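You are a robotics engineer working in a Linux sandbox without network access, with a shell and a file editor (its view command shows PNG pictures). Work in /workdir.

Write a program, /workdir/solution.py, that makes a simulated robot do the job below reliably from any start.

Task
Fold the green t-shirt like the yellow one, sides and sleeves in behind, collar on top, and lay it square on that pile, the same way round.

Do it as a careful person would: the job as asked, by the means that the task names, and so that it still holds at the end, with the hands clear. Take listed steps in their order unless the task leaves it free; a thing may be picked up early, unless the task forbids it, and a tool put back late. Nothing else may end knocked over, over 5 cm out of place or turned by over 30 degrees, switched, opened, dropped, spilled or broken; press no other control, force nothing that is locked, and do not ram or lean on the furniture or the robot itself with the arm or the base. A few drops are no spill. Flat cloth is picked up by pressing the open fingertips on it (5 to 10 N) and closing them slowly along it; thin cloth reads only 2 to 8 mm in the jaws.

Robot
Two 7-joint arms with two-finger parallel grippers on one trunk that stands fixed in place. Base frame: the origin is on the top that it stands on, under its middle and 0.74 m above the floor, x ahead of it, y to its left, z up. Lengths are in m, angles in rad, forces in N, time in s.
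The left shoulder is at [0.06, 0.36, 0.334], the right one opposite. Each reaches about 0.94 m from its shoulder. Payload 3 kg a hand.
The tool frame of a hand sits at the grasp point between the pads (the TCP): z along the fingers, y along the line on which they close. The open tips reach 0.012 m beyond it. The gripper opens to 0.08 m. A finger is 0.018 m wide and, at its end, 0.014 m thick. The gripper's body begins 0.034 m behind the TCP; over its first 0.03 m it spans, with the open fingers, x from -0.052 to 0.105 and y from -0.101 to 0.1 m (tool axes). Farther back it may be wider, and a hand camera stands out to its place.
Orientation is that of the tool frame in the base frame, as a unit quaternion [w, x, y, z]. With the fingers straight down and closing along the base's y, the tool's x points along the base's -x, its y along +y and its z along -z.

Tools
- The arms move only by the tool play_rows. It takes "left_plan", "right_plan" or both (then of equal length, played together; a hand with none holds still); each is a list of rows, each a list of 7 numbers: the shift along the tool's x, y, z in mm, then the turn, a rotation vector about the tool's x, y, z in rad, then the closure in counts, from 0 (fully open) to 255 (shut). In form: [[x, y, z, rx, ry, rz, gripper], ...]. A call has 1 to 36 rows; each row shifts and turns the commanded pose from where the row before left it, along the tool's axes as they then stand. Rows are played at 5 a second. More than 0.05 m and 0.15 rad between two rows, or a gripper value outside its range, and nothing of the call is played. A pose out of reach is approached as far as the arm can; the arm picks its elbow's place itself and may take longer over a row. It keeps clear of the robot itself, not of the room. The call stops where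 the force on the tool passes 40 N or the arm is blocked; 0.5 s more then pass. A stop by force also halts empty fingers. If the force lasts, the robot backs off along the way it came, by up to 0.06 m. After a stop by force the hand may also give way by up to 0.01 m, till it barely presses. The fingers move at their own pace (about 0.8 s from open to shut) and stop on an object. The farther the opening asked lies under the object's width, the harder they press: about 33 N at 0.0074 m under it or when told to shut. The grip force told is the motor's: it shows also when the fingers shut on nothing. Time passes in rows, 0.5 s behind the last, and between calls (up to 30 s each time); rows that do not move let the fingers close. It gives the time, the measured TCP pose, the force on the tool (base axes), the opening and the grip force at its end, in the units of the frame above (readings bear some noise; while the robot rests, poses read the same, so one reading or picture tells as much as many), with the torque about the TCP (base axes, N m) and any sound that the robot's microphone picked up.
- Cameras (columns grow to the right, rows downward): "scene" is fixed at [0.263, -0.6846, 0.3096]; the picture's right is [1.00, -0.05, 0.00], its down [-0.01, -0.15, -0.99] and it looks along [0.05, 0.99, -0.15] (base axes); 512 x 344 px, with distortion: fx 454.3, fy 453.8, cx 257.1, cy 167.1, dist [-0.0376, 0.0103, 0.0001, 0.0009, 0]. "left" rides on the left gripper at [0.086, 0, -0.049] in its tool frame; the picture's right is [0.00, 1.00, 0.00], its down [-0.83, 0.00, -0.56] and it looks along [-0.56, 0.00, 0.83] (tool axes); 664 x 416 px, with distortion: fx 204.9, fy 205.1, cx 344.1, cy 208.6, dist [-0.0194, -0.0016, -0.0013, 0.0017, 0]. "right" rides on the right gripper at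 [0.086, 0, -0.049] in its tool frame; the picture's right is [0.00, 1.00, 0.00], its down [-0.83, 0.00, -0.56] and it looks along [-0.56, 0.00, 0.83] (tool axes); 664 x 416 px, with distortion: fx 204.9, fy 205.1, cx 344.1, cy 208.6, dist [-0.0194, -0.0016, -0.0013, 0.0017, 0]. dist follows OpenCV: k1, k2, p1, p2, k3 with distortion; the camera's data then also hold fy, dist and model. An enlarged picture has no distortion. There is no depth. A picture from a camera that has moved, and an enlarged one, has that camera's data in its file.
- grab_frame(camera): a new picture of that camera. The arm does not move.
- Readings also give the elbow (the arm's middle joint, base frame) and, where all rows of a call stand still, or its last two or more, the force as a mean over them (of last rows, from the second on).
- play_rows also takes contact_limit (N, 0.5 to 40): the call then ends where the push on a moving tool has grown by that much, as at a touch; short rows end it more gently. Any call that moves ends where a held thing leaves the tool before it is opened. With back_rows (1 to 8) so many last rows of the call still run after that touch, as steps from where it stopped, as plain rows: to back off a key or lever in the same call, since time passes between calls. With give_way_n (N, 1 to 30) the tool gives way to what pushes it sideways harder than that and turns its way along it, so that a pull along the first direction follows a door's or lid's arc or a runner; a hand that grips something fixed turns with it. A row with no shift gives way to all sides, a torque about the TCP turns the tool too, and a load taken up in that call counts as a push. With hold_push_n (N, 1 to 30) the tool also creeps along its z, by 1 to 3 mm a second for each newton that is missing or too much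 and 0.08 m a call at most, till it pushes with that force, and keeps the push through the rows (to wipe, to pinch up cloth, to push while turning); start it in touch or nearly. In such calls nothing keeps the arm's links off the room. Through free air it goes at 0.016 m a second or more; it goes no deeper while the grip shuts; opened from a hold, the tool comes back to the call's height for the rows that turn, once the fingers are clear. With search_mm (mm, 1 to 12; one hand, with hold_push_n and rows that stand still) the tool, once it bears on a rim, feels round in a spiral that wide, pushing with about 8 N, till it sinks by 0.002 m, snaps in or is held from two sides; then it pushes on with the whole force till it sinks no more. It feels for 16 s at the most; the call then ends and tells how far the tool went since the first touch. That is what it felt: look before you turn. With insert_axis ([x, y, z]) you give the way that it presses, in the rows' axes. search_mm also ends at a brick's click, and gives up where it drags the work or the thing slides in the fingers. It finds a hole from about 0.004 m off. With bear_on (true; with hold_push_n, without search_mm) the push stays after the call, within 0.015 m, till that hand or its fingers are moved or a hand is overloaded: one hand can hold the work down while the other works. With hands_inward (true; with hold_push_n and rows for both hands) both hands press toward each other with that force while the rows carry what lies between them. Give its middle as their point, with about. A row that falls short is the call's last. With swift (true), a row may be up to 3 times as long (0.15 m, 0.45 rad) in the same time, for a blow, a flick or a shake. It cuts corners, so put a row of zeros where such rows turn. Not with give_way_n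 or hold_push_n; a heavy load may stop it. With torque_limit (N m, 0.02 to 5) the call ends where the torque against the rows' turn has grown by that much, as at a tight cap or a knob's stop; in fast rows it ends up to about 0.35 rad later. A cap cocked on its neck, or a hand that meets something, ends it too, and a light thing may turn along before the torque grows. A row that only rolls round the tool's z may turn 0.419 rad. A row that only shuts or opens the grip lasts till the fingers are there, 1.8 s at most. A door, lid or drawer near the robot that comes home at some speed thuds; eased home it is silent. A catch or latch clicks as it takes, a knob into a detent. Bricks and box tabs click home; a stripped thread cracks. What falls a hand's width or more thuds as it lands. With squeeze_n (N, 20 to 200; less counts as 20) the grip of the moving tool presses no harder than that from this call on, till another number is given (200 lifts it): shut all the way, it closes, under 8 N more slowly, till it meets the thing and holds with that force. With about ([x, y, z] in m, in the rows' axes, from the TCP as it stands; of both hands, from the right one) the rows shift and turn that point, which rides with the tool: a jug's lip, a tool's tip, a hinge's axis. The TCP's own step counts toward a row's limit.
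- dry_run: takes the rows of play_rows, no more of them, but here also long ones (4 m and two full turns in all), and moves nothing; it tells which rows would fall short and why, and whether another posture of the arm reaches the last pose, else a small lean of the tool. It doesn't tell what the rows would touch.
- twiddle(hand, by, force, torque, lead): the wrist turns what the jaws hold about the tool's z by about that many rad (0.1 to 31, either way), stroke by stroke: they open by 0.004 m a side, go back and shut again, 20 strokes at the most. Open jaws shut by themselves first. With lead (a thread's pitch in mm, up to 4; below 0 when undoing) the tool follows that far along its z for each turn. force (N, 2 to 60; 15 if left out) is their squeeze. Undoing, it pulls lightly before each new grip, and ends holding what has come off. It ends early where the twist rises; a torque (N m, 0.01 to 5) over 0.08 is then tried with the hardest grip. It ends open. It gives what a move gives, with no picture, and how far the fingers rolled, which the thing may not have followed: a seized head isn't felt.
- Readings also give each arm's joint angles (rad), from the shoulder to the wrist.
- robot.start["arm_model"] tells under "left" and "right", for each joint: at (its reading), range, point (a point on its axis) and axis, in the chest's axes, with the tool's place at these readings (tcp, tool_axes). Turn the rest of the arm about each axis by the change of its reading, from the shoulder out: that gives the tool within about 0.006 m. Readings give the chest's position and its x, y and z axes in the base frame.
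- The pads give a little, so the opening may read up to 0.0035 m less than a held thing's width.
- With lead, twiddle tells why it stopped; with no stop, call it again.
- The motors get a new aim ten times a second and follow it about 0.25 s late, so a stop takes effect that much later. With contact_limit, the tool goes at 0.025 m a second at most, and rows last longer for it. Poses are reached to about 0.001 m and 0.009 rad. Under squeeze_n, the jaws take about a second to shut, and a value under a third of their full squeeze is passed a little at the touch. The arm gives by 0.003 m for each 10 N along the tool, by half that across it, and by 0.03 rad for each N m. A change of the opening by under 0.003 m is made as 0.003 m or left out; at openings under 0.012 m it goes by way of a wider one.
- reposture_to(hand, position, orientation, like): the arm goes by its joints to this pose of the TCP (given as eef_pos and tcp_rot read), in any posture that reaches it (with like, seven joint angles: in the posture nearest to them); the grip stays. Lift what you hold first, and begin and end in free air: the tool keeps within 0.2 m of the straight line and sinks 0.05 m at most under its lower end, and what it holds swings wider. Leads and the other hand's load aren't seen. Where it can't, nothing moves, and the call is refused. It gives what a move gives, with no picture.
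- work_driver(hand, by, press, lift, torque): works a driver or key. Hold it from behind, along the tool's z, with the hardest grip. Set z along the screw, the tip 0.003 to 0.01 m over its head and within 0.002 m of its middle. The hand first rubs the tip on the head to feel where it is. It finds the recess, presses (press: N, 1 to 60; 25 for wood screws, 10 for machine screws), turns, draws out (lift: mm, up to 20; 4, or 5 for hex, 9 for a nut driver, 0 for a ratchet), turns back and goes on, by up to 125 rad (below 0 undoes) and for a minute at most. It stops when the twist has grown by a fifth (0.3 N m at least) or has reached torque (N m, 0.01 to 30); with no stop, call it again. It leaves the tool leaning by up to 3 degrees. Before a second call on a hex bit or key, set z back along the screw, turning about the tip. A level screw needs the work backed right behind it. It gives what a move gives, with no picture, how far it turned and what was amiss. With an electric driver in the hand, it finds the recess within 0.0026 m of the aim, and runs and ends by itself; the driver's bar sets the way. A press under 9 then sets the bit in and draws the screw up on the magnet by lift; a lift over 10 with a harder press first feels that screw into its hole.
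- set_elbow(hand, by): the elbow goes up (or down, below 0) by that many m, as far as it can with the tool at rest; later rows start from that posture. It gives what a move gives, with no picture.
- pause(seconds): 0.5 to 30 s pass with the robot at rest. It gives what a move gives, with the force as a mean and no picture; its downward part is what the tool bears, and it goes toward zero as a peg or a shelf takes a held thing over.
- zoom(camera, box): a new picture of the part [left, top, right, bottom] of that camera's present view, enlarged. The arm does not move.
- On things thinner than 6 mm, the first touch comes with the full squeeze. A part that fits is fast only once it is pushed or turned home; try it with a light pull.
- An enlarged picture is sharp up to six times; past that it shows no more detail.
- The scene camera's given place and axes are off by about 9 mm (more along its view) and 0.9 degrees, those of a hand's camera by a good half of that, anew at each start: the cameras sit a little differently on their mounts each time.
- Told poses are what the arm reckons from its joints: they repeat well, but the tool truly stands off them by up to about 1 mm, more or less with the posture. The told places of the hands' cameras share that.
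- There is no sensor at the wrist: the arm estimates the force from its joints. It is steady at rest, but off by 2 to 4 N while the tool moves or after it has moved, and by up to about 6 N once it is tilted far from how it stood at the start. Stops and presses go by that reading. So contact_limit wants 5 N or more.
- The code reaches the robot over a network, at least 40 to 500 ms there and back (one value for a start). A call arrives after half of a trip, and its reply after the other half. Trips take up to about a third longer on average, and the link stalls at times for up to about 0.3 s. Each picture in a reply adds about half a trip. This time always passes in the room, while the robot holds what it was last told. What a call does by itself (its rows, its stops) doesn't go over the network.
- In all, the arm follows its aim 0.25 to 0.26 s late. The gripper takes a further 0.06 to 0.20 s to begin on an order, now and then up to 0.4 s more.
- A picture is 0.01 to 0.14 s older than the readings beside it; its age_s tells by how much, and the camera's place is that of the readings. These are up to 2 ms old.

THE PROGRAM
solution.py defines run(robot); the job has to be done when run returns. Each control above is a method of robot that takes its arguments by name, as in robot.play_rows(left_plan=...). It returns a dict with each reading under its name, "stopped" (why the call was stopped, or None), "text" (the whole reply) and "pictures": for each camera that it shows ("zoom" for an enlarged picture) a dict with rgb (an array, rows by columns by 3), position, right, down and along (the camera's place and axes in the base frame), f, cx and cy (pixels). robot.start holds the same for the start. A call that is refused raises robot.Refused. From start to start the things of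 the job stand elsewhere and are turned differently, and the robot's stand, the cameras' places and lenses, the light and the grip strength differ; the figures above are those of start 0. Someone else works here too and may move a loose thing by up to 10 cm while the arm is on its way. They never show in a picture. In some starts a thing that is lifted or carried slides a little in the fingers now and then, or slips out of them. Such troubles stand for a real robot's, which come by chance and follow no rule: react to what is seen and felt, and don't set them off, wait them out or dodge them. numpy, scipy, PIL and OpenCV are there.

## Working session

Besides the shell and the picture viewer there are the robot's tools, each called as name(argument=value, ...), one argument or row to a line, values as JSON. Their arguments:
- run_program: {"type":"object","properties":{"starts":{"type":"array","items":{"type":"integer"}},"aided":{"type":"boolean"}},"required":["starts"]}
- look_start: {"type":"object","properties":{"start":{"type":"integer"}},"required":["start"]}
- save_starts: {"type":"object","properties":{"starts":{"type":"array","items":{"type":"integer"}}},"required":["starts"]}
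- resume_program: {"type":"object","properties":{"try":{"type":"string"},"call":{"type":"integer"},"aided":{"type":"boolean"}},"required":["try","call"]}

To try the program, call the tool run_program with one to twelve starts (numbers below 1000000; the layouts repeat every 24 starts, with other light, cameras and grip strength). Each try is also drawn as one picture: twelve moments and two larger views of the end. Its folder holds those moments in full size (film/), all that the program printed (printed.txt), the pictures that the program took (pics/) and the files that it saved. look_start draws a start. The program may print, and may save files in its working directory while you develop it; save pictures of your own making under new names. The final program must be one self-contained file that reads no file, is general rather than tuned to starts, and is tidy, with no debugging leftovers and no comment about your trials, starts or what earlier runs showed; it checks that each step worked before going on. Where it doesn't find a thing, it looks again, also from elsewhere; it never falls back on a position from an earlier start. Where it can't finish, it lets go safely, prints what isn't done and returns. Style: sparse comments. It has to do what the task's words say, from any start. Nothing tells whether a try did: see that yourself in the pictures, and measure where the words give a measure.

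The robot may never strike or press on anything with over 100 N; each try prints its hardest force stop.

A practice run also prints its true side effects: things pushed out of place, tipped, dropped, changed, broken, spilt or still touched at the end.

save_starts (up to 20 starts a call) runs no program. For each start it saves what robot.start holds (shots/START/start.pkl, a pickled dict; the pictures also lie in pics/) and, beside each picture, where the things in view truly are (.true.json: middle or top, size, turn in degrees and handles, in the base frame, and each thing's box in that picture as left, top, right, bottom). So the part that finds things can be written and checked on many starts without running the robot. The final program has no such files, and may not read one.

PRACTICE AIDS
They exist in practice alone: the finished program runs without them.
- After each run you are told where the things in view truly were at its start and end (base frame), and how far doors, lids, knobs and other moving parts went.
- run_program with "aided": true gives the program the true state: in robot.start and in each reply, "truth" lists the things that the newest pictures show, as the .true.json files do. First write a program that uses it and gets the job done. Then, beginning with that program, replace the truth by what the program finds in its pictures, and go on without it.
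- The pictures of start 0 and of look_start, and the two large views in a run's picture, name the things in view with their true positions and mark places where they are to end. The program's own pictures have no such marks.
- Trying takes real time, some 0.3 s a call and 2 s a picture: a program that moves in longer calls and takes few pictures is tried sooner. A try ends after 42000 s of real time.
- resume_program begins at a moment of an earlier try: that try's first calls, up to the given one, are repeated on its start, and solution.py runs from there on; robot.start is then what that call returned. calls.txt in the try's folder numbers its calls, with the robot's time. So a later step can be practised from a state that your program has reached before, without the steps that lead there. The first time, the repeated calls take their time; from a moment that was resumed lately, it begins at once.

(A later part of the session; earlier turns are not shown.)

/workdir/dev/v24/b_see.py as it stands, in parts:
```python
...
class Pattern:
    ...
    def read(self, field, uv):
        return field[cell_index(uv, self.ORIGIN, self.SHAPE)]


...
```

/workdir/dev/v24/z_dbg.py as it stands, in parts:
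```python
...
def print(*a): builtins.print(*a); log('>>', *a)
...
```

View /workdir/tmp/a.png

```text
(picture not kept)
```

```bash
cd /workdir; cat dev/new/c_job.py
```

```text
# ---------------------------------------------------------------- moves

LOOK_X, LOOK_HEIGHT = 0.35, 0.55
HUB_X = 0.42
PRESS = 7.5
# How far beyond the TCP the fingers end, and held cloth bends away.
FINGER_TIP, CLOTH_BEND = 0.011, 0.016
# From above, the pile's outline lies this far under its top, and looks this much too small.
RIM_DEPTH, HIDDEN_RIM = 0.011, 0.007
PINCH_LEANS = np.array([0, 0.12, -0.12, 0.25, -0.25, 0.33, -0.33, 0.42, -0.38, 0.47])
SHOULDER = np.array([0.06, 0.36])
OUTWARD = np.array([1.0, 0.0])

# Where to pinch, the direction in which the jaws close, and how far that direction may be off.
Grip = namedtuple("Grip", "xy closing slack")


def overhead(xy, height, yaw=0.0):
    """The state in which the hand's camera looks straight down on xy."""
    wanted = state((0, 0), 0, yaw, CAMERA_TILT * direction(yaw), FULL_OPEN)
    wanted[PLACE] = np.r_[xy, height] - rotation(wanted).apply(CAMERA_AT)[0]
    return wanted


def parked(hand):
    return state((0.46, 0.49 * SIDE[hand]), 0.33, -0.4 * SIDE[hand], (0.25, 0))


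def reaching(hand, xy):
    """The lean that eases the arm: away from its shoulder when near it, toward it when far."""
    out = xy - SHOULDER * [1, SIDE[hand]]
    return unit(out) * np.interp(np.linalg.norm(out), [0.2, 0.35, 0.55, 0.72, 0.9], [0.7, 0.4, 0.1, 0, -0.65])


def splay(apart):
    """The lean that takes a wrist away from the other hand when that one is close."""
    return unit(apart) * np.interp(np.linalg.norm(apart), [0.11, 0.2], [0.33, 0])


def yaws_for(hand, grip, turn):
    """Costs and yaws that suit a grip which is then turned by that much."""
    middle = -1.45 * SIDE[hand] - turn / 2
    for off in sorted({0, grip.slack, -grip.slack}):
        yaw = middle + wrap(grip.closing + off - np.pi / 2 - middle, np.pi)
        for choice in (yaw, yaw - np.copysign(np.pi, yaw - middle)):
            if abs(choice - middle) + abs(turn) / 2 < 3.1:
                yield 3 * abs(off) + max(0, abs(choice - middle) - 1.7), choice


class Bar:
    """The hands' fingertips as the ends of a rigid bar; at turn 0 it lies along y, the left at +y."""

    def __init__(self, places, yaws):
        left, right = (places[h] for h in HANDS)
        self.centre, self.half = (left + right) / 2, np.linalg.norm(left - right) / 2
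        self.turn = wrap(heading(left - right) - np.pi / 2)
        self.yaws = {h: yaws[h] - self.turn for h in HANDS}

    def at(self, centre, z, turn=0.0, lean=(0, 0), pace=STEADY, half=None, play=1.0):
        goals = {}
        for hand in HANDS:
            out = SIDE[hand] * (half or self.half) * direction(turn + np.pi / 2)
            eased = reaching(hand, centre + out) @ direction(turn) * direction(turn)
            wanted = splay(2 * out) + (eased if lean is None else lean)
            goals[hand] = leaning(state(centre + out, z, self.yaws[hand] + turn, wanted, 0), play)
            goals[hand][:, :2] += CLOTH_BEND * goals[hand][:, LEAN]
        return step(goals, pace)

    def lift(self, hub, z):
        """Up from the table and round to hang over the hub."""
        return [self.at(0.75 * self.centre + 0.25 * hub, 0.12, self.turn),
                self.at(hub + [0.02, 0], 0.75 * z, 0.6 * self.turn), self.at(hub, z)]

    def lay(self, end, low, way, length, room, half=None):
        """Down a slope as long as the cloth, so that it is drawn flat behind the hands."""
        start = end - room * way
        lean = 0.3 * OUTWARD
        return [self.at(start, length + 0.015, lean=lean), step({}, rows=2),
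                self.at(start, min(room, length), lean=lean),
                self.at(end - 0.5 * room * way, 0.5 * room + 0.3 * low, lean=lean, pace=0.2),
                self.at(end - 0.04 * way, low + 0.02, lean=lean, pace=0.18, half=half, play=0.8),
                self.at(end, low, lean=lean, pace=GENTLE, half=half, play=0.8)]


# ---------------------------------------------------------------- the job

LAST_START, TIME_LIMIT = 600, 1000
MOST_HOLDS, MOST_SETBACKS = 5, 12
HEAP_AREA = 0.055
# Half the width of the folded strip at the shoulders and at the hem; both widen again as it hangs.
SHOULDER_V, SHOULDER_HALF, HEM_HALF = 0.045, 0.076, 0.081
FOLD_ROLL = 0.004
# The strip is held at this share of its length, and this far from its middle line.
CROSS_SHARE, CROSS_U = 0.54, 0.052


class Job:
    def __init__(self, robot):
        self.robot = robot
        self.hands = Hands(robot, self.ground)
        self.pile = None
        self.camera_error = np.zeros(3)
        self.front = None
        self.sides_folded = 0
        self.strip_angle = None
        self.ends_held = []
        self.laid_face_up = False
        self.misses = 0
        self.laid = False
        self.undone = []

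    def ground(self, xy):
        """The height to keep above: the pile, the table, or a slope down from its front edge."""
        if self.pile is None:
            return 0.0
        return self.pile.ground(xy) - 0.4 * np.maximum(0, xy[..., 0] - self.front - 0.005)

    def beside_pile(self, room):
        """The y nearest to the robot's middle that leaves that much room up to the pile."""
        return min(0.0, self.pile.centre[1] - self.pile.width / 2 - room)

    @property
    def middle(self):
        return self.beside_pile(0.3)

    @property
    def hub(self):
        return np.array([HUB_X, self.middle])

    # ---- moving

    def check_grip(self, hands):
        if not all(self.hands.holds(h) for h in hands):
            raise Trouble("the cloth slipped out of the fingers")

    def go(self, steps):
        """Plays settled steps and checks that nothing was met or lost."""
        holding = [h for h in HANDS if self.hands.holds(h)]
        arrived = self.hands.play(steps)
        if not arrived:
            self.hands.clearance = min(0.045, self.hands.clearance + 0.01)
            last = [s for s in steps if any(h in s for h in HANDS)][-1]
            arrived = not self.hands.reading["stopped"] and self.hands.play([{**last, "pace": GENTLE}])
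        self.check_grip(holding)
        if not arrived:
            raise Trouble("a move was cut short")

    def move(self, *options):
        self.go(self.hands.plan(options)[1])

    def go_to(self, goals):
        """Takes empty hands to their goals, up and out of each other's way."""
        def rising(hand, share, out):
            now, goal = self.hands.state(hand), goals[hand]
            between = now + share * (goal - now)
            xy = max(between[0], 0.36), between[1] + out * SIDE[hand]
            return leaning(state(xy, max(now[2], 0.2), between[YAW], (0, 0), goal[OPENING]))

        goals = {h: goal for h, goal in goals.items() if np.abs(self.hands.state(h) - goal)[:6].max() > 0.02}
        if not goals:
            return
        options = [(0, [step(goals, FAST), step({})])]
        options += [(1, [step({h: rising(h, share, out) for h in goals}, FAST), step(goals, FAST)])
                    for share in (0, 0.4) for out in (0.05, 0.2)]
        try:
            self.go([s for s in self.hands.plan(options)[1] if any(h in s for h in HANDS)])
        except Trouble:
            if any(self.hands.holds(h) for h in HANDS):
                raise
            for hand in sorted(goals, key=lambda h: -abs(goals[h][1])):
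                self.hands.straighten(hand, goals[hand])
        for hand, goal in goals.items():
            if self.hands.twist(hand) > 0.5:
                with contextlib.suppress(self.robot.Refused):
                    self.hands.straighten(hand, goal)

    def approach(self, grips, yaws, opening, height, others=()):
        """Three steps that bring the open fingertips just over their grips."""
        away = {h: splay(grip.xy - grips.get(OTHER[h], grip).xy) for h, grip in grips.items()}

        def touching(hand, above):
            xy, axis = grips[hand].xy, direction(yaws[hand])
            z = self.pile.ground(xy) + height + above
            leans = sorted(PINCH_LEANS, key=lambda lean: abs(lean - away[hand] @ axis))
            back = axis * (height - 0.004)
            return np.array([state(xy + np.tan(lean) * back, z, yaws[hand], lean * axis, opening)
                             for lean in leans])

        def waiting(hand):
            x, y = grips[hand].xy + 0.1 * away[hand]
            return leaning(state((max(x, 0.33), y + 0.1 * SIDE[hand]), 0.24, yaws[hand], away[hand], opening))

        return [step({**{h: waiting(h) for h in grips}, **{h: parked(h) for h in others}}, FAST),
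                step({h: touching(h, 0.05) for h in grips}, FAST, pressing=True),
                step({h: touching(h, 0) for h in grips}, pressing=True)]

    def press(self, hands, rows):
        """Lets the fingertips sink until they press lightly; tells whether they do."""
        for count in (rows, 4, 4, 4, 4, 4):
            self.hands.play([step({h: state() for h in hands}, rows=count)], hold_push_n=PRESS)
            if all(self.hands.reading[h + "_ft_force"][2] > 0.55 * PRESS for h in hands):
                return True
        return False

    def pinch(self, hands, height):
        """Presses the open fingertips on the cloth and closes them slowly along it."""
        arms = self.hands
        self.press(hands, 7 if height > 0.024 else 4)
        for _ in range(3):
            arms.opening.update({h: arms.width(h) for h in hands})
            rows = int(np.ceil((max(arms.width(h) for h in hands) - 0.016) / 0.006))
            slowly = [step({h: state(opening=0.014) for h in hands}, rows=rows)] if rows > 0 else []
            arms.play(slowly + [step({h: state(opening=0) for h in hands})], hold_push_n=PRESS)
            if not arms.reading["stopped"]:
                break
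        self.misses = 0 if all(arms.holds(h) for h in hands) else self.misses + 1
        if self.misses:
            raise Trouble("a pinch caught no cloth")

    def let_go(self, hands=HANDS, ways=((0.015, 0, 0.05),), opening=0.022):
        """Opens the fingers and takes them away by these offsets, one after the other."""
        def shifted(hand, way):
            goal = self.hands.place(hand) + way
            out = self.hands.place(hand)[:2] - SHOULDER * [1, SIDE[hand]]
            # A stretched arm goes round its shoulder, not away from it.
            if np.linalg.norm(out) > 0.85:
                goal[:2] -= max(0, unit(out) @ way[:2]) * unit(out)
            return state(goal[:2], goal[2])

        self.hands.play([step({h: state(opening=opening) for h in hands})]
                        + [step({h: shifted(h, way) for h in hands}, GENTLE) for way in ways])

    def put_down(self):
        """Lowers whatever is still held onto the table and lets go of it."""
        arms = self.hands
        holding = [h for h in HANDS if arms.holds(h)]
        if any(arms.place(h)[2] > 0.12 for h in holding):
            shift = self.hub - [0.04, 0] - np.mean([arms.place(h)[:2] for h in holding], 0)
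            goals = {h: leaning(state(arms.place(h)[:2] + shift, 0.08, lean=(0, 0))) for h in holding}
            aside = {h: parked(h) for h in HANDS if h not in holding}
            try:
                arms.play(arms.plan([(0, [step(aside), step(goals)])])[1])
            except Trouble:
                pass
        low = [h for h in HANDS if h in holding or arms.place(h)[2] < 0.12]
        if low:
            self.let_go(low, opening=0.03)

    def held_bar(self):
        now = {h: self.hands.state(h) for h in HANDS}
        return Bar({h: s[:2] - CLOTH_BEND * s[LEAN] for h, s in now.items()},
                   {h: s[YAW] for h, s in now.items()})

    def pick_up(self, pairs, routes, opening=0.04, height=0.02, spare=0.0):
        """Pinches one of the (cost, left grip, right grip) pairs; gives the bar and its route."""
        options, bars = [], []
        for cost, *pair in pairs:
            grips = dict(zip(HANDS, pair))
            turn = -wrap(heading(pair[0].xy - pair[1].xy) - np.pi / 2)
            if abs(turn) > 2.3:
                continue
            for (a, left), (b, right) in itertools.product(*(yaws_for(h, grips[h], turn) for h in HANDS)):
                yaws = {"left": left, "right": right}
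                bar = Bar({h: grips[h].xy for h in HANDS}, yaws)
                bar.half += spare
                for extra, steps in routes(bar):
                    options.append((cost + a + b + extra, self.approach(grips, yaws, opening, height) + steps))
                    bars.append(bar)
        index, steps = self.hands.plan(options)
        self.go(steps[:3])
        self.pinch(HANDS, height)
        return bars[index], steps[3:]

    # ---- looking

    def picture(self, hand, xy, height=LOOK_HEIGHT, yaw=0.0, wide=False):
        goals = {hand: overhead(xy, height, yaw)}
        if not self.hands.holds(OTHER[hand]):
            goals[OTHER[hand]] = parked(OTHER[hand])
        self.go_to(goals)
        if wide:
            picture = self.robot.grab_frame(camera=hand)["pictures"][hand]
        else:
            lens = self.robot.start["pictures"][hand]
            box = np.array([lens["cx"], lens["cy"]] * 2) + lens["f"] * np.array([-0.75, -0.53, 0.75, 0.41])
            picture = self.robot.zoom(camera=hand, box=[int(b) for b in box])["pictures"]["zoom"]
        return {**picture, "position": np.array(picture["position"]) - self.camera_error * (hand == "left")}

    def search(self, find, height, hand="left"):
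        """Looks all over the table until that thing is found; gives it and the picture."""
        for y in (0, 0.3, -0.25):
            try:
                picture = self.picture(hand, (LOOK_X, y * SIDE[hand]), wide=True)
                return find(plan_view(picture, height)), picture
            except (Trouble, self.robot.Refused) as trouble:
                missing = trouble
        raise missing

    def look(self, hand="left"):
        try:
            shirt = Shirt(plan_view(self.picture(hand, (LOOK_X, self.middle)), 0.005), self.pile)
            if np.abs(shirt.outline[:, 1] - self.middle).max() < 0.39:
                return shirt
        except Trouble:
            pass
        shirt = self.search(lambda rgb: Shirt(rgb, self.pile), 0.005, hand)[0]
        return Shirt(plan_view(self.picture(hand, (LOOK_X, shirt.centre[1])), 0.005), self.pile)

    def see_pile(self, xy, height, yaw=0.0):
        picture = self.picture("left", xy, LOOK_HEIGHT + height, yaw)
        return Pile(plan_view(picture, height - RIM_DEPTH), height)

    def feel_top(self, xy, guess):
        """The height at which the fingertips meet the pile."""
        above = state(xy, guess + 0.055, 0, reaching("left", xy), 0.03)
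        self.go_to({"left": above})
        self.hands.play([step({"left": state(z=guess - 0.025)}, rows=20)], contact_limit=8)
        met = self.hands.reading["stopped"] and self.press(["left"], 4)
        height = self.hands.place("left")[2] - FINGER_TIP
        self.go([step({"left": above})])
        if not met or height < 0.008:
            raise Trouble("the pile is not where it was seen")
        return height
< truncated lines 326-428 >
... + [dx, 0], p[2] + dz) for h, p in now.items()}, 0.6)
                 for dx, dz in ((0.04, 0.03), (-0.04, -0.01), (0.04, 0.03), (-0.04, -0.01), (0, 0))])

    def hang_open(self, grips, height, z, widest):
        """Hangs the shirt from a left and a right grip and draws them apart until the cloth is taut."""
        if np.linalg.norm(grips[0].xy - grips[1].xy) < 0.16:
            raise OutOfReach("that end of the shirt is not spread")
        bar, steps = self.pick_up([(0, *grips)], lambda bar: [(0, bar.lift(self.hub, z))], height=height)
        self.go(steps)
        apart = min(0.07, widest - bar.half)
        if apart > 0.004:
            self.hands.play([step({h: state(self.hands.place(h)[:2] + [0, SIDE[h] * apart]) for h in HANDS})],
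                            contact_limit=5)
        self.check_grip(HANDS)
        held = self.held_bar()
        held.half -= 0.006
        return held

    def hold_top(self, shirt, frame, sides):
        """Hangs the shirt by its sleeves or shoulders, and lays it with the hem away from the robot."""
        grips = [self.tip_grip(shirt, shirt.extreme(frame.way([side, -0.9]))) for side in sides]
        bar = self.hang_open(grips, 0.028, 0.42, 0.22)
        print("hanging the shirt by its top")
        self.ends_held.append("top")
        self.laid_face_up = True
        end, half = np.array([self.front - 0.35, self.middle]), min(bar.half, 0.14)
        self.move(*[(40 * out + 15 * low, bar.lay(end + out * OUTWARD, low, -OUTWARD, 0.36, 0.37, half))
                    for out in (0, 0.02, 0.045, 0.08) for low in (0.035, 0.06, 0.1)])
        self.let_go(ways=[(0.01, 0, 0.05)])

    def hold_hem(self, shirt, frame, sides):
        """Hangs the shirt by its hem, and lays it with the collar toward the robot."""
        corners = [shirt.extreme(frame.way([side, 1])) - frame.way([0.021 * side, 0.032]) for side in sides]
        grips = [Grip(shirt.inside(xy, 0.016 + 0.004 * self.misses, self.front - 0.025), frame.angle, 0.6)
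                 for xy in corners]
        bar = self.hang_open(grips, 0.022, 0.44, 0.15)
        print("hanging the shirt by its hem")
        self.ends_held.append("hem")
        self.laid_face_up = False
        end = np.array([self.front - 0.025, self.beside_pile(0.275)])
        self.move(*[(30 * (0.375 - room), bar.lay(end, 0.024, OUTWARD, 0.385, room))
                    for room in (0.375, 0.36, 0.345, 0.325, 0.3)])
        self.let_go()

    def open_out(self, shirt, fit):
        """One more step toward a flat shirt: hanging it by one end lets the other fall open."""
        last = self.ends_held[-1] if self.ends_held else None
        # The sides that the left and the right hand must take for the shirt to come down face up.
        # Until it has been laid by its hem, a fold may cover the print.
        sides = (1, -1) if shirt.print_share > 0.15 or self.laid_face_up else (-1, 1)
        merits = {self.hold_top: fit.top + 0.1 + 0.45 * (last == "hem")}
        if fit.sides > 0.48 and (last != "hem" or fit.collar > 0.45):
            merits[self.hold_hem] = fit.hem + 0.5 * fit.sides + 0.3 * (last == "top")
        if shirt.area > HEAP_AREA and len(self.ends_held) < MOST_HOLDS and not self.sides_folded:
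            for hold in sorted(merits, key=merits.get, reverse=True):
                try:
                    if merits[hold] > 0.75:
                        return hold(shirt, fit.frame, sides)
                except OutOfReach:
                    if any(self.hands.holds(h) for h in HANDS):
                        raise
        self.sides_folded, self.ends_held, self.laid_face_up = 0, [], False
        self.draw_out(shirt, fit.frame, sides)
        self.open_diagonally()
        self.laid_face_up = shirt.area > HEAP_AREA

    # ---- folding

    def sides_behind(self, fit):
        """How many sides are folded, if the shirt lies straight and face up; else None."""
        if fit.collar < 0.45 or min(fit.ends(u)[1] for u in (-0.04, 0, 0.04)) < LENGTH - 0.045:
            return None
        spans = fit.spans()[1]
        flat = spans.min(0) > (0.115 if self.sides_folded else 0.139)
        folded = (spans[:5].min(0) > 0.055) & (spans.max(0) < 0.11) & (np.ptp(spans, axis=0) < 0.04)
        return folded.sum() if all(flat | folded) and folded.sum() <= self.sides_folded else None

    def line_grips(self, fit, shoulder_u, hem_u, way, inset=0.0):
        """Left and right grips on a fold line, as seen in the direction of that way."""
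        ends = fit.frame.table([[shoulder_u, SHOULDER_V], [hem_u, fit.ends(hem_u)[1] - 0.03]])
        line = np.linspace(*ends, 100)
        line = line[(line[:, 0] >= line[:, 0].min() + inset) & (line[:, 0] < self.front - 0.014)]
        closing = heading(ends[1] - ends[0]) + np.pi / 2
        if len(line) < 75:
            raise OutOfReach("the fold line is not on the table")
        return [Grip(xy, closing, 0) for xy in sorted(line[[0, -1]], key=lambda p: -p @ [-way[1], way[0]])]

    def fold_first_side(self, fit):
        """Lifts the shirt along one fold line and lays it down over that side."""
        print("folding the first side behind")
        low, high = fit.span(0.31)
        hem_middle = (low + high) / 2 if high - low > 0.28 else 0
        shoulder, hem = SHOULDER_HALF - FOLD_ROLL, HEM_HALF - FOLD_ROLL
        pairs = [(300 * inset, *self.line_grips(fit, side * shoulder, hem_middle + side * hem,
                                                side * fit.frame.across, inset))
                 for side in (1, -1) for inset in (0, 0.015, 0.035)]
        end = np.array([self.front - 0.038, self.beside_pile(0.26)])
        bar, steps = self.pick_up(pairs, lambda bar: [
            (30 * (0.3 - room), bar.lift(self.hub, 0.37) + bar.lay(end, 0.026, OUTWARD, 0.325, room))
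            for room in (0.3, 0.275, 0.25)], spare=0.004)
        self.go(steps)
        self.let_go()
        self.sides_folded, self.strip_angle = 1, fit.frame.angle - bar.turn

    def fold_second_side(self, fit):
        """Lifts the other fold line over the first and brings it back, so that its side falls under."""
        print("folding the second side behind")
        stations, spans = fit.spans()
        side = 1 if spans[:, 1].mean() < spans[:, 0].mean() else -1
        edge = np.polyval(np.polyfit(stations, spans[:, max(side, 0)], 1), [SHOULDER_V, LENGTH - 0.03])
        way = side * fit.frame.across
        shoulder, hem = (3 * SHOULDER_HALF - edge[0]) / 2, 2 * HEM_HALF - edge[1]
        pair = self.line_grips(fit, -side * shoulder, -side * hem, way)

        def route(bar):
            def at(out, z, pace):
                return bar.at(bar.centre + out * direction(bar.turn), z, bar.turn, -0.1 * way, pace, play=0.6)

            return [(0, [at(0.06, 0.1, 0.15), at(0.16, 0.175, 0.15), step({}, rows=2),
                         at(0.095, 0.12, GENTLE), at(0.03, 0.045, GENTLE), at(0.008, 0.028, 0.1)])]

        self.go(self.pick_up([(0, *pair)], route, height=0.022, spare=0.003)[1])
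        self.let_go(ways=[(0, 0, 0.05)])
        self.sides_folded = 2

    def fold_onto_pile(self, fit):
        """Lifts the strip across its middle and lays it on the pile, the collar's half on top."""
        print("folding the shirt across and onto the pile")
        self.check_pile()
        stations, spans = fit.spans()
        skew, shift = np.polyfit(stations, (spans[:, 1] - spans[:, 0]) / 2, 1)
        strip = Frame(fit.frame.table([shift, 0]), fit.frame.angle + skew)
        v = CROSS_SHARE * np.clip(fit.ends(0)[1], LENGTH, LENGTH + 0.04)
        # Grips well inside the edges hold the folded sides, which would else swing out.
        pairs = [(400 * (left + right), *(Grip(strip.table([u, v]), strip.angle, 0)
                                          for u in (CROSS_U + left, -CROSS_U - right)))
                 for left, right in ((0, 0), (0.004, 0.004), (0.009, 0.009), (0.016, 0.016))]
        pile = self.pile
        way, turn = pile.frame.along, pile.frame.angle

        def route(bar):
            end = pile.frame.table([strip.local(bar.centre)[0], pile.length - 0.027])
            # The ends leave the table before the turn, which would drag the folded sides open.
            lift = [bar.at(bar.centre, z, bar.turn, pace=0.15) for z in (0.12, 0.25)] + [
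                bar.at(self.hub + [0, 0.03], 0.29, bar.turn / 2), bar.at(self.hub + [-0.02, 0.06], 0.32)]
            for room, nearer in itertools.product((0.18, 0.16), (0, 0.008)):
                def at(back, up, pace=GENTLE):
                    return bar.at(end - back * way - [0, nearer], pile.height + up, turn, None, pace, play=0.6)

                yield 100 * (0.18 - room) + 300 * nearer, lift + [
                    at(0.07, 0.28, STEADY), at(room, 0.25, 0.15), step({}, rows=2),
                    at(room - 0.005, 0.216), at(0.085, 0.135), at(0, 0.033 + nearer)]

        self.go(self.pick_up(pairs, route, 0.06, 0.027)[1])
        # On their way out the fingers stroke the pinched fold flat.
        self.let_go(ways=[(*0.03 * way, 0.004), (*0.04 * way, 0.06)], opening=0.03)
        self.laid = True
        self.pat_down()
        self.square_up()

    def pat_down(self):
        """Smooths the folded shirt with the open fingertips, from its fold toward its collar."""
        def at(v, up):
            xy = self.pile.frame.table([0, v])
            lean = reaching("left", xy) * OUTWARD
            return state(xy, self.pile.height + up, self.pile.frame.angle, lean, FULL_OPEN)

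        self.go_to({"left": at(0.2, 0.1), "right": parked("right")})
        self.move((0, [s for v in (0.2, 0.15, 0.1) for s in (
            step({"left": at(v, 0.07)}), step({"left": at(v, 0.024)}, 0.1),
            step({}, rows=2), step({"left": at(v, 0.07)}))]))

    def square_up(self):
        """Nudges both sides of the folded shirt in to the edges of the pile."""
        pile = self.pile
        facing = np.sign(pile.frame.across[1])

        def at(v, out, up, pace=GENTLE):
            goals = {}
            for hand in HANDS:
                xy = pile.frame.table([facing * SIDE[hand] * (pile.width / 2 + out), v])
                lean = [reaching(hand, xy)[0], 0.3 * SIDE[hand]]
                goals[hand] = leaning(state(xy + FINGER_TIP * np.array(lean), pile.height + up,
                                            wrap(pile.frame.angle, np.pi), lean, 0), 0.5)
            return step(goals, pace)

        self.move(*[(100 * first, [at(0.15, 0.06, 0.13, FAST)]
                     + [s for v in np.linspace(0.135, first, 3)
                        for s in (at(v, 0.05, 0.012), at(v, 0.01, 0.012, 0.1), step({}), at(v, 0.05, 0.012))]
                     + [at(0.13, 0.06, 0.13, STEADY)]) for first in (0.06, 0.075, 0.09)])

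    def shirt_on_pile(self, xy):
        picture = self.picture("left", xy, LOOK_HEIGHT + self.pile.height)
        return plan_view(picture, self.pile.height + 0.022)

    def take_off_pile(self, shirt):
        print("taking the shirt off the pile")
        shirt = Shirt(self.shirt_on_pile(shirt.centre))
        grip = Grip(shirt.inside(shirt.centre, 0.04, self.front - 0.03), np.pi / 2, 0.7)
        carry = [step({"left": leaning(state(xy, z, -0.5, (0.3, 0), 0))})
                 for xy, z in (((0.38, grip.xy[1]), 0.3), (self.hub, 0.45))]
        options = [(cost, self.approach({"left": grip}, {"left": yaw}, 0.06, 0.05, ["right"]) + carry)
                   for cost, yaw in yaws_for("left", grip, 0)]
        steps = self.hands.plan(options)[1]
        self.go(steps[:3])
        self.pinch(["left"], 0.05)
        self.go(steps[3:])
        self.put_down()
        self.sides_folded, self.ends_held = 0, []

    def faults(self, rgb):
        """What is wrong with the shirt as it lies on the pile."""
        pile, shirt = self.pile, Shirt(rgb)
        low, high = np.percentile(pile.frame.local(shirt.outline), [0.5, 99.5], axis=0)
        # How far it stands out beyond the right, the collar's, the left and the far edge.
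        out = np.r_[[-pile.width / 2, 0] - low, high - [pile.width / 2, pile.length]]
        size = high - low - [pile.width, pile.length] - HIDDEN_RIM
        fit = Fit(shirt, pile.frame.angle)
        collar = pile.frame.local(fit.frame.origin)[0] - (low[0] + high[0]) / 2
        bare = colours(rgb)[2] & (distance_to(shirt.mask) > 0.03) & (pile.distance(MAP_POINTS) < 0.07)
        angle = pile.frame.angle + wrap(shirt.box()[1] - pile.frame.angle, np.pi / 2)
        bulges = [shirt.bulge(angle + turn) for turn in (-np.pi / 2, 0, np.pi / 2)]
        flares = [shirt.flare(Frame(shirt.centre, angle), side) for side in (-1, 1)]
        print("edges", np.round(out, 3), "flares", np.round(flares, 3), "size", np.round(size, 3), "collar %.3f %.2f" % (collar, fit.collar), bare.sum(), "bulges", np.round(bulges, 3), "angle %.3f" % (angle - pile.frame.angle))
        checks = {"it is not square on the pile": max(abs(out - HIDDEN_RIM / 2)) > 0.025 or bare.sum() > 200,
                  "it is not the size of the others": max(abs(size)) > 0.025,
                  "something sticks out": max(bulges) > 0.015 or max(flares) > 0.018,
                  "its collar is not in the middle on top": fit.collar < 0.4 or abs(collar) > 0.02}
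        return [fault for fault, found in checks.items() if found]

    def advance(self):
        """Looks how things stand and does the next step; tells whether there is more to do."""
        if self.laid:
            rgb = self.shirt_on_pile(self.pile.centre)
            self.laid = False
            self.undone = self.faults(rgb)
            return bool(self.undone) and self.hands.reading["time"] < LAST_START
        self.undone = ["the shirt is not folded and not on the pile"]
        if self.pile is None:
            self.find_pile()
        shirt = self.look()
        if np.mean(self.pile.distance(shirt.points) < 0) > 0.04:
            self.take_off_pile(shirt)
            self.pile = None
            return True
        fit = Fit(shirt, self.strip_angle if self.sides_folded else None)
        sides = self.sides_behind(fit)
        if sides is not None:
            with contextlib.suppress(OutOfReach):
                (self.fold_first_side, self.fold_second_side, self.fold_onto_pile)[sides](fit)
                return True
        if not self.laid:
            self.open_out(shirt, fit)
        return True


def run(robot):
    job = Job(robot)
    setbacks = 0
    while (job.laid or job.hands.reading["time"] < TIME_LIMIT) and setbacks < MOST_SETBACKS:
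        try:
            if not job.advance():
                break
        except (Trouble, robot.Refused) as trouble:
            print("setback:", trouble)
            setbacks += 1
            with contextlib.suppress(Trouble, robot.Refused):
                job.put_down()
    with contextlib.suppress(Trouble, robot.Refused):
        job.go_to({h: parked(h) for h in HANDS})
    print("not done: " + "; ".join(job.undone) if job.undone else "done: the shirt lies folded on the pile")
```

```bash
cd /workdir; grep -n "LENGTH *[,=]" dev/new/b_see.py | head; grep -n "edges" solution.py; ls runs | head -150 | tr '\n' ' '; echo; ls runs/023_start* -d; ls $(ls -d runs/023_start* | head -1); python3 - <<'EOF'
import json,glob
f=sorted(glob.glob('/workdir/shots/*/*.true.json'))+sorted(glob.glob('/workdir/shots/*/pics/*.true.json'))
print(len(f)); 
for g in f[:3]: print(g, open(g).read()[:2500])
EOF
```

```text
14:LENGTH = HEM_LINE[0, 1]
565:    """The flat shirt's edges, and maps of the distance to its area and to its print."""
572:        self.edges = np.concatenate(list(samples.values()))
635:        collar = (PATTERN.part == "top") & (np.abs(PATTERN.edges[:, 0]) < 0.08)
649:        uv = PATTERN.edges[:, :2] - poses[:, None, :2]
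651:        bins = np.round((poses[:, 2:] + PATTERN.edges[:, 2]) * self.BINS / (2 * np.pi)).astype(int)
1243:        # Grips well inside the edges hold the folded sides, which would else swing out.
1283:        """Nudges both sides of the folded shirt in to the edges of the pile."""
002_start1 004_start0 005_start0 006_start1 006_start2 006_start3 006_start4 007_start0 007_start1 007_start10 007_start11 007_start2 007_start3 007_start4 007_start5 007_start6 007_start7 007_start8 007_start9 008_start0 009_start0 010_start3 011_start3 012_start3 013_start3 014_start3 015_start3 016_start3 017_start0 017_start1 017_start11 017_start13 017_start14 017_start15 017_start2 017_start3 017_start4 017_start5 017_start7 017_start9 018_start0 018_start1 018_start10 018_start11 018_start14 018_start2 018_start22 018_start3 018_start4 018_start5 018_start7 018_start9 019_start0 019_start1 019_start10 019_start11 019_start14 019_start2 019_start22 019_start3 019_start4 019_start5 019_start7 019_start9 020_start11 020_start12 020_start13 020_start14 020_start15 020_start16 020_start17 020_start5 020_start6 020_start7 020_start8 020_start9 021_start17 021_start18 021_start19 021_start20 021_start21 021_start23 021_start24 021_start29 021_start31 021_start33 021_start38 021_start40 022_start26 022_start28 022_start35 022_start42 022_start43 022_start45 022_start47 022_start48 022_start55 022_start57 022_start62 022_start64 023_start25 023_start27 023_start30 023_start32 023_start34 023_start36 023_start37 023_start39 023_start41 023_start44 023_start46 023_start79 024_start103 024_start72 024_start74 024_start76 024_start77 024_start81 024_start83 024_start86 024_start88 024_start90 024_start91 024_start93 m_start0 m_start1 m_start11 m_start13 m_start14 m_start15 m_start17 m_start2 m_start22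 m_start3 m_start31 m_start4 m_start5 m_start7 m_start8 m_start9 
runs/023_start25
runs/023_start27
runs/023_start30
runs/023_start32
runs/023_start34
runs/023_start36
runs/023_start37
runs/023_start39
runs/023_start41
runs/023_start44
runs/023_start46
runs/023_start79
calls.txt
film
film.png
log.txt
p01_wide.pkl
p02_top.pkl
p03_top.pkl
p04_top.pkl
p05_top.pkl
p06_top.pkl
p07_top.pkl
p08_top.pkl
p09_top.pkl
p10_top.pkl
p11_top.pkl
p12_top.pkl
p13_top.pkl
p14_top.pkl
p15_side.pkl
pics
printed.txt
solution.py
72
/workdir/shots/0/pics/000_left.true.json {"time_s": 0.0, "things": [{"name": "green t-shirt", "centre": [0.217, 0.018, 0.022], "corners": [[0.109, -0.01, 0.011], [0.269, -0.1, 0.005], [0.328, 0.033, 0.015], [0.216, 0.113, 0.017]], "top_z": 0.065, "own_corners": [[0.268, 0.04, 0.003], [0.212, 0.013, 0.002], [0.185, 0.081, 0.001], [0.258, -0.098, 0.002]], "lies_open": 0.22, "neck": [0.17, -0.016, 0.002], "box": [96, -42, 158, -18]}, {"name": "folded yellow t-shirt", "centre": [0.319, 0.435, 0.031], "size": [0.189, 0.229, 0.021], "yaw": 91.0, "tilt": 0, "foot_top_z": [0.021, 0.042], "box": [433, -49, 641, 90]}, {"name": "folded cream t-shirt", "centre": [0.32, 0.443, 0.01], "size": [0.189, 0.229, 0.021], "yaw": 89.0, "tilt": 0, "foot_top_z": [-0.002, 0.022], "box": [428, -49, 556, 91]}]}
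/workdir/shots/0/pics/000_right.true.json {"time_s": 0.0, "things": [{"name": "green t-shirt", "centre": [0.217, 0.018, 0.022], "corners": [[0.109, -0.01, 0.011], [0.269, -0.1, 0.005], [0.328, 0.033, 0.015], [0.216, 0.113, 0.017]], "top_z": 0.065, "own_corners": [[0.268, 0.04, 0.003], [0.212, 0.013, 0.002], [0.185, 0.081, 0.001], [0.258, -0.098, 0.002]], "lies_open": 0.22, "neck": [0.17, -0.016, 0.002]}, {"name": "folded yellow t-shirt", "centre": [0.319, 0.435, 0.031], "size": [0.189, 0.229, 0.021], "yaw": 91.0, "tilt": 0, "foot_top_z": [0.021, 0.042], "box": [673, -15, 718, 63]}, {"name": "folded cream t-shirt", "centre": [0.32, 0.443, 0.01], "size": [0.189, 0.229, 0.021], "yaw": 89.0, "tilt": 0, "foot_top_z": [-0.002, 0.022], "box": [654, -29, 719, 69]}]}
/workdir/shots/0/pics/000_scene.true.json {"time_s": 0.0, "things": [{"name": "green t-shirt", "centre": [0.217, 0.018, 0.022], "corners": [[0.109, -0.01, 0.011], [0.269, -0.1, 0.005], [0.328, 0.033, 0.015], [0.216, 0.113, 0.017]], "top_z": 0.065, "own_corners": [[0.268, 0.04, 0.003], [0.212, 0.013, 0.002], [0.185, 0.081, 0.001], [0.258, -0.098, 0.002]], "lies_open": 0.22, "neck": [0.17, -0.016, 0.002], "box": [131, 244, 267, 321]}, {"name": "folded yellow t-shirt", "centre": [0.319, 0.435, 0.031], "size": [0.189, 0.229, 0.021], "yaw": 91.0, "tilt": 0, "foot_top_z": [0.021, 0.042], "box": [207, 200, 298, 223]}, {"name": "folded cream t-shirt", "centre": [0.32, 0.443, 0.01], "size": [0.189, 0.229, 0.021], "yaw": 89.0, "tilt": 0, "foot_top_z": [-0.002, 0.022], "box": [209, 218, 298, 230]}]}
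```

```bash
cd /workdir; sed -n 325,430p dev/new/c_job.py; cat dev/build.sh; cat dev/new/z_dbg.py 2>/dev/null || cat dev/z_dbg.py
```

```text
        return height

    def find_pile(self):
        """Finds the pile and feels its height; several views of it tell the camera's error."""
        self.camera_error = np.zeros(3)
        guess = 0.04
        far, wide = self.search(lambda rgb: Pile(rgb, guess), guess - RIM_DEPTH)
        first, second = (self.see_pile(far.centre, guess, yaw) for yaw in (-np.pi / 4, np.pi / 4))
        dx, dy = second.centre - first.centre
        error = np.array([dy, -dx]) / np.sqrt(2)
        centre = (first.centre + second.centre) / 2 - error / np.sqrt(2)
        slant = centre - wide["position"][:2]
        seen = guess + (far.centre - error - centre) @ slant / max(slant @ slant, 0.04) * (LOOK_HEIGHT - guess)
        if abs(seen - guess) > 0.05 or np.linalg.norm(error) > 0.03:
            raise Trouble("the pile did not stay where it was")
        height = self.feel_top(centre + [0.04, 0], seen)
        self.camera_error = np.r_[error, seen - height]
        self.front = front_edge(plan_view({**wide, "position": wide["position"] - self.camera_error}, 0))
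        second.height, second.frame.origin = height, second.frame.origin + centre - second.centre
        second.centre = centre
        self.pile = second

    def check_pile(self):
        """Looks at the pile again, and finds it anew if it is not there any more."""
        try:
            pile = self.see_pile(self.pile.centre, self.pile.height)
            if np.linalg.norm(pile.centre - self.pile.centre) > 0.03:
                pile = self.see_pile(pile.centre, pile.height)
            self.pile = pile
        except Trouble:
            self.find_pile()

    # ---- opening the shirt out

    def tip_grip(self, shirt, tip, depth=0.035):
        inward = shirt.inward(tip)
        xy = shirt.inside(tip + (depth + 0.008 * self.misses) * inward, 0.014, self.front - 0.03)
        return Grip(xy, heading(inward), 0.7)

    def trail(self, choices, opening, height):
        """Trails the shirt along the table by one of the (cost, hand, grip) choices; gives the hand."""
        def at(hand, y, z, pace):
            xy = (0.38, self.middle + SIDE[hand] * y)
            return step({hand: leaning(state(xy, z, -0.5 * SIDE[hand], (0, 0), 0))}, pace)

        options, takers = [], []
        for (cost, hand, grip), back in itertools.product(choices, (0.23, 0.19, 0.15)):
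            other = OTHER[hand]
            for extra, yaw in yaws_for(hand, grip, 0):
                up = state(0.8 * grip.xy + 0.2 * self.hub, 0.15, yaw, (0, 0), 0)
                steps = self.approach({hand: grip}, {hand: yaw}, opening, height, [other]) + [
                    step({hand: leaning(up), other: leaning(parked(other))}), at(hand, 0.11 - back, 0.5, 0.3),
                    {**at(hand, -back, 0.51, STEADY), other: leaning(parked(other))}, step({}, rows=2),
                    at(hand, 0.135 - back / 2, 0.26, 0.28), at(hand, 0.26, 0.05, 0.28)]
                options.append((cost + extra + 50 * (0.23 - back), steps))
                takers.append(hand)
        index, steps = self.hands.plan(options)
        self.go(steps[:3])
        self.pinch([takers[index]], height)
        self.go(steps[3:])
        return takers[index]

    def draw_out(self, shirt, frame, sides):
        """Takes the farthest tip, time and again, until a sleeve and the opposite hem corner are held."""
        print("drawing the shirt out by its tips")
        tip = shirt.farthest(shirt.centre)
        tips = [tip, shirt.farthest(tip), shirt.extreme(OUTWARD)]
        if shirt.area > HEAP_AREA:
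            choices = [(15 * n + 70 * (side * frame.local(tip)[0] < 0), hand, self.tip_grip(shirt, tip))
                       for n, tip in enumerate(shirt.sleeves() + tips) for hand, side in zip(HANDS, sides)]
        else:
            choices = [(30 * n + 15 * (hand == "left"), hand, self.tip_grip(shirt, tip))
                       for n, tip in enumerate(tips) for hand in HANDS]
        hand = self.trail(choices, 0.06, 0.045)
        for enough in (0.44, 0.425, 0.39, 0):
            shirt = self.look(OTHER[hand])
            held = self.hands.place(hand)[:2]
            tip = shirt.farthest(held)
            grip = self.tip_grip(shirt, tip)
            if np.linalg.norm(tip - held) > enough:
                break
            self.let_go([hand], opening=0.04)
            hand = self.trail([(0, OTHER[hand], grip)], 0.045, 0.03)
        free = OTHER[hand]
        self.move(*[(cost, self.approach({free: grip}, {free: yaw}, 0.045, 0.03))
                    for cost, yaw in yaws_for(free, grip, 0)])
        self.pinch([free], 0.03)

    def open_diagonally(self):
        """Shakes the shirt out from its held diagonal and lays it down."""
        bar = self.held_bar()
        bar.half -= 0.006
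        end = np.array([self.front - 0.058, self.middle])
        lift = bar.lift(self.hub, 0.36)
        steps = self.hands.plan([(20 * (0.29 - room), lift + bar.lay(end, 0.035, OUTWARD, 0.31, room))
                                 for room in (0.29, 0.26, 0.23, 0.19)])[1]
        self.go(steps[:3])
        self.shake()
        self.go(steps[3:])
        self.let_go(opening=0.04)

    def shake(self):
        now = {h: self.hands.place(h) for h in HANDS}
        self.go([step({h: state(p[:2] + [dx, 0], p[2] + dz) for h, p in now.items()}, 0.6)
                 for dx, dz in ((0.04, 0.03), (-0.04, -0.01), (0.04, 0.03), (-0.04, -0.01), (0, 0))])

#!/bin/bash
cd /workdir/dev/new
if [ $# -gt 0 ]; then cat a_arms.py b_see.py c_job.py "$@"; else cat a_arms.py b_see.py c_job.py | grep -v 'print("edges"'; fi > /workdir/solution.py


# ---- development only
import os, pickle, time, builtins
np.set_printoptions(precision=3, suppress=True, linewidth=250)
try: START = int(os.getcwd().split('start')[-1].split('_')[0])
except ValueError: START = 0
_T0 = time.time(); _N = [0]
def log(*a): builtins.print(*a, file=open('log.txt', 'a'), flush=True)
def print(*a): builtins.print(*a); log('>>', *a)
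class Spy:
    def __init__(s, robot):
        s._r = robot; s.start = dict(robot.start); s.Refused = robot.Refused
        if 'arm_model' not in s.start or 'scene' not in s.start.get('pictures', {}):
            d = pickle.load(open(f'/workdir/shots/{START % 24}/start.pkl', 'rb')); s.start['arm_model'] = d['arm_model']; s.start['pictures'] = d['pictures']
    def __getattr__(s, name):
        def call(**kw):
            r = getattr(s._r, name)(**kw)
            if name in ('zoom', 'grab_frame'):
                _N[0] += 1; tr = [t for t in r.get('truth') or [] if 'green' in t['name']]
                kind = ('side' if kw['camera'] == 'scene' else 'top') if name == 'zoom' else 'scene' if kw['camera'] == 'scene' else 'wide'
                pickle.dump((next(iter(r['pictures'].values())), tr[0] if tr else None), open(f'p{_N[0]:02d}_{kind}.pkl', 'wb'))
                log('pic', _N[0], kind, tr and {k: tr[0].get(k) for k in ('own_corners', 'neck', 'lies_open', 'corners', 'top_z')})
            else:
                hs = [h for h in HANDS if h + '_plan' in kw or kw.get('hand') == h]
                log(f"  t={r['time']:.1f} real={time.time()-_T0:.0f}", name[:4], 'n=%d' % max([len(v) for k, v in kw.items() if k.endswith('plan')] + [0]), *[k[:4] for k in kw if k in ('hold_push_n', 'contact_limit')],
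                    *[f"{h[0]}:{np.array(r[h+'_eef_pos'])} w={r[h+'_grip_width']:.4f} F={np.round(r[h+'_ft_force'],1)} q={np.round(r[h+'_joint angles'],2)}" for h in hs])
                x = [l for l in r['text'].split('\n') if l and not l.startswith(('left_', 'right_', 'left joints', 'right joints', 'chest', 'time')) and (r['stopped'] or not l.startswith('stops so far'))]
                if x: log('    !!', x)
            return r
        return call
_plan = Hands.plan
def plan(s, options, **kw):
    t = time.process_time(); s._best = []
    try: out = _plan(s, options, **kw)
    finally: log('  plan', len(options), 'options cpu %.1f' % (time.process_time() - t), 'best', ['%.1f' % b for b in s._best])
    log('    chose', out[0], 'base %.1f' % options[out[0]][0], 'leans', *[' '.join(h[0] + '%.1f,%.1f' % tuple(st[h][LEAN]) for h in HANDS if h in st) + ' |' for st in out[1]])
    return out
Hands.plan = plan
_search = Hands.search
_steps = [0]
_legs = Hands.legs
def legs(hand, steps, starts):
    _steps[0] += 0.5
    return _legs(hand, steps, starts)
Hands.legs = staticmethod(legs)
def search(s, *a, **kw):
    _steps[0] = 0; out = _search(s, *a, **kw); s._best.append(out[0] + _steps[0] * (out[1] is None)); return out
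Hands.search = search
_fit = Fit.__init__
def fit_init(s, shirt, *a):
    _fit(s, shirt, *a); log('  fit A%.3f p%.2f q%.2f t%.2f s%.2f h%.2f c%.2f' % (shirt.area, shirt.print_share, 0, s.top, s.sides, s.hem, s.collar), s.frame.origin, '%.2f' % s.frame.angle, 'len %.3f' % s.ends(0)[1], 'spans', *(s.spans()[1].T * 1000).astype(int))
Fit.__init__ = fit_init
def _trace(cls, name, show):
    f = getattr(cls, name)
    def g(s, *a, **kw):
        out = f(s, *a, **kw); log('  ' + name, *show(s, a, out)); return out
    setattr(cls, name, g)
_trace(Job, 'find_pile', lambda s, a, o: (s.pile.centre, 'a %.3f h %.3f size %.3f %.3f' % (s.pile.frame.angle, s.pile.height, s.pile.length, s.pile.width), 'err', s.camera_error, 'front %.3f' % s.front))
_trace(Job, 'trail', lambda s, a, o: (o, [(c, h[0], np.round(g.xy, 2).tolist()) for c, h, g in sorted(a[0], key=lambda c: c[0])[:3]]))
_run = run
def run(robot):
    _run(Spy(robot))
LAST_START, TIME_LIMIT = 0, 290
_reh = ArmModel.rehearse; _last = {}
def rehearse(s, *a):
    out = _reh(s, *a); m = out[2]; k = m.min(1).argmax(); _last[s.side] = 'm%d=%.3f q=%s' % (m[k].argmin(), m[k].min(), np.round(out[0][k], 1)); return out
ArmModel.rehearse = rehearse
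def search(s, *a, **kw):
    _steps[0] = 0; out = _search(s, *a, **kw); s._best.append(out[0] + _steps[0] * (out[1] is None))
    if out[1] is None: log('    failed at', _steps[0], _last)
    return out
Hands.search = search
def side_view(self, at, r=75):
    u, v = project(self.robot.start["pictures"]["scene"], np.array(at))
    u, v = np.clip(u, r + 1, 510 - r), np.clip(v, 2 * r // 3 + 1, 342 - 2 * r // 3)
    self.robot.zoom(camera="scene", box=[int(u - r), int(v - 2 * r // 3), int(u + r), int(v + 2 * r // 3)])
_faults = Job.faults
def faults(self, rgb):
    out = _faults(self, rgb); side_view(self, np.r_[self.pile.centre, 0.06]); return out
Job.faults = faults
_pat = Job.pat_down
def pat_down(self):
    log('>> pats'); _pat(self)
Job.pat_down = pat_down
_square = Job.square_up
def square_up(self):
    _faults(self, self.shirt_on_pile(self.pile.centre)); log('>> squares'); _square(self)
Job.square_up = square_up
LAST_START, TIME_LIMIT = 0, 330
```

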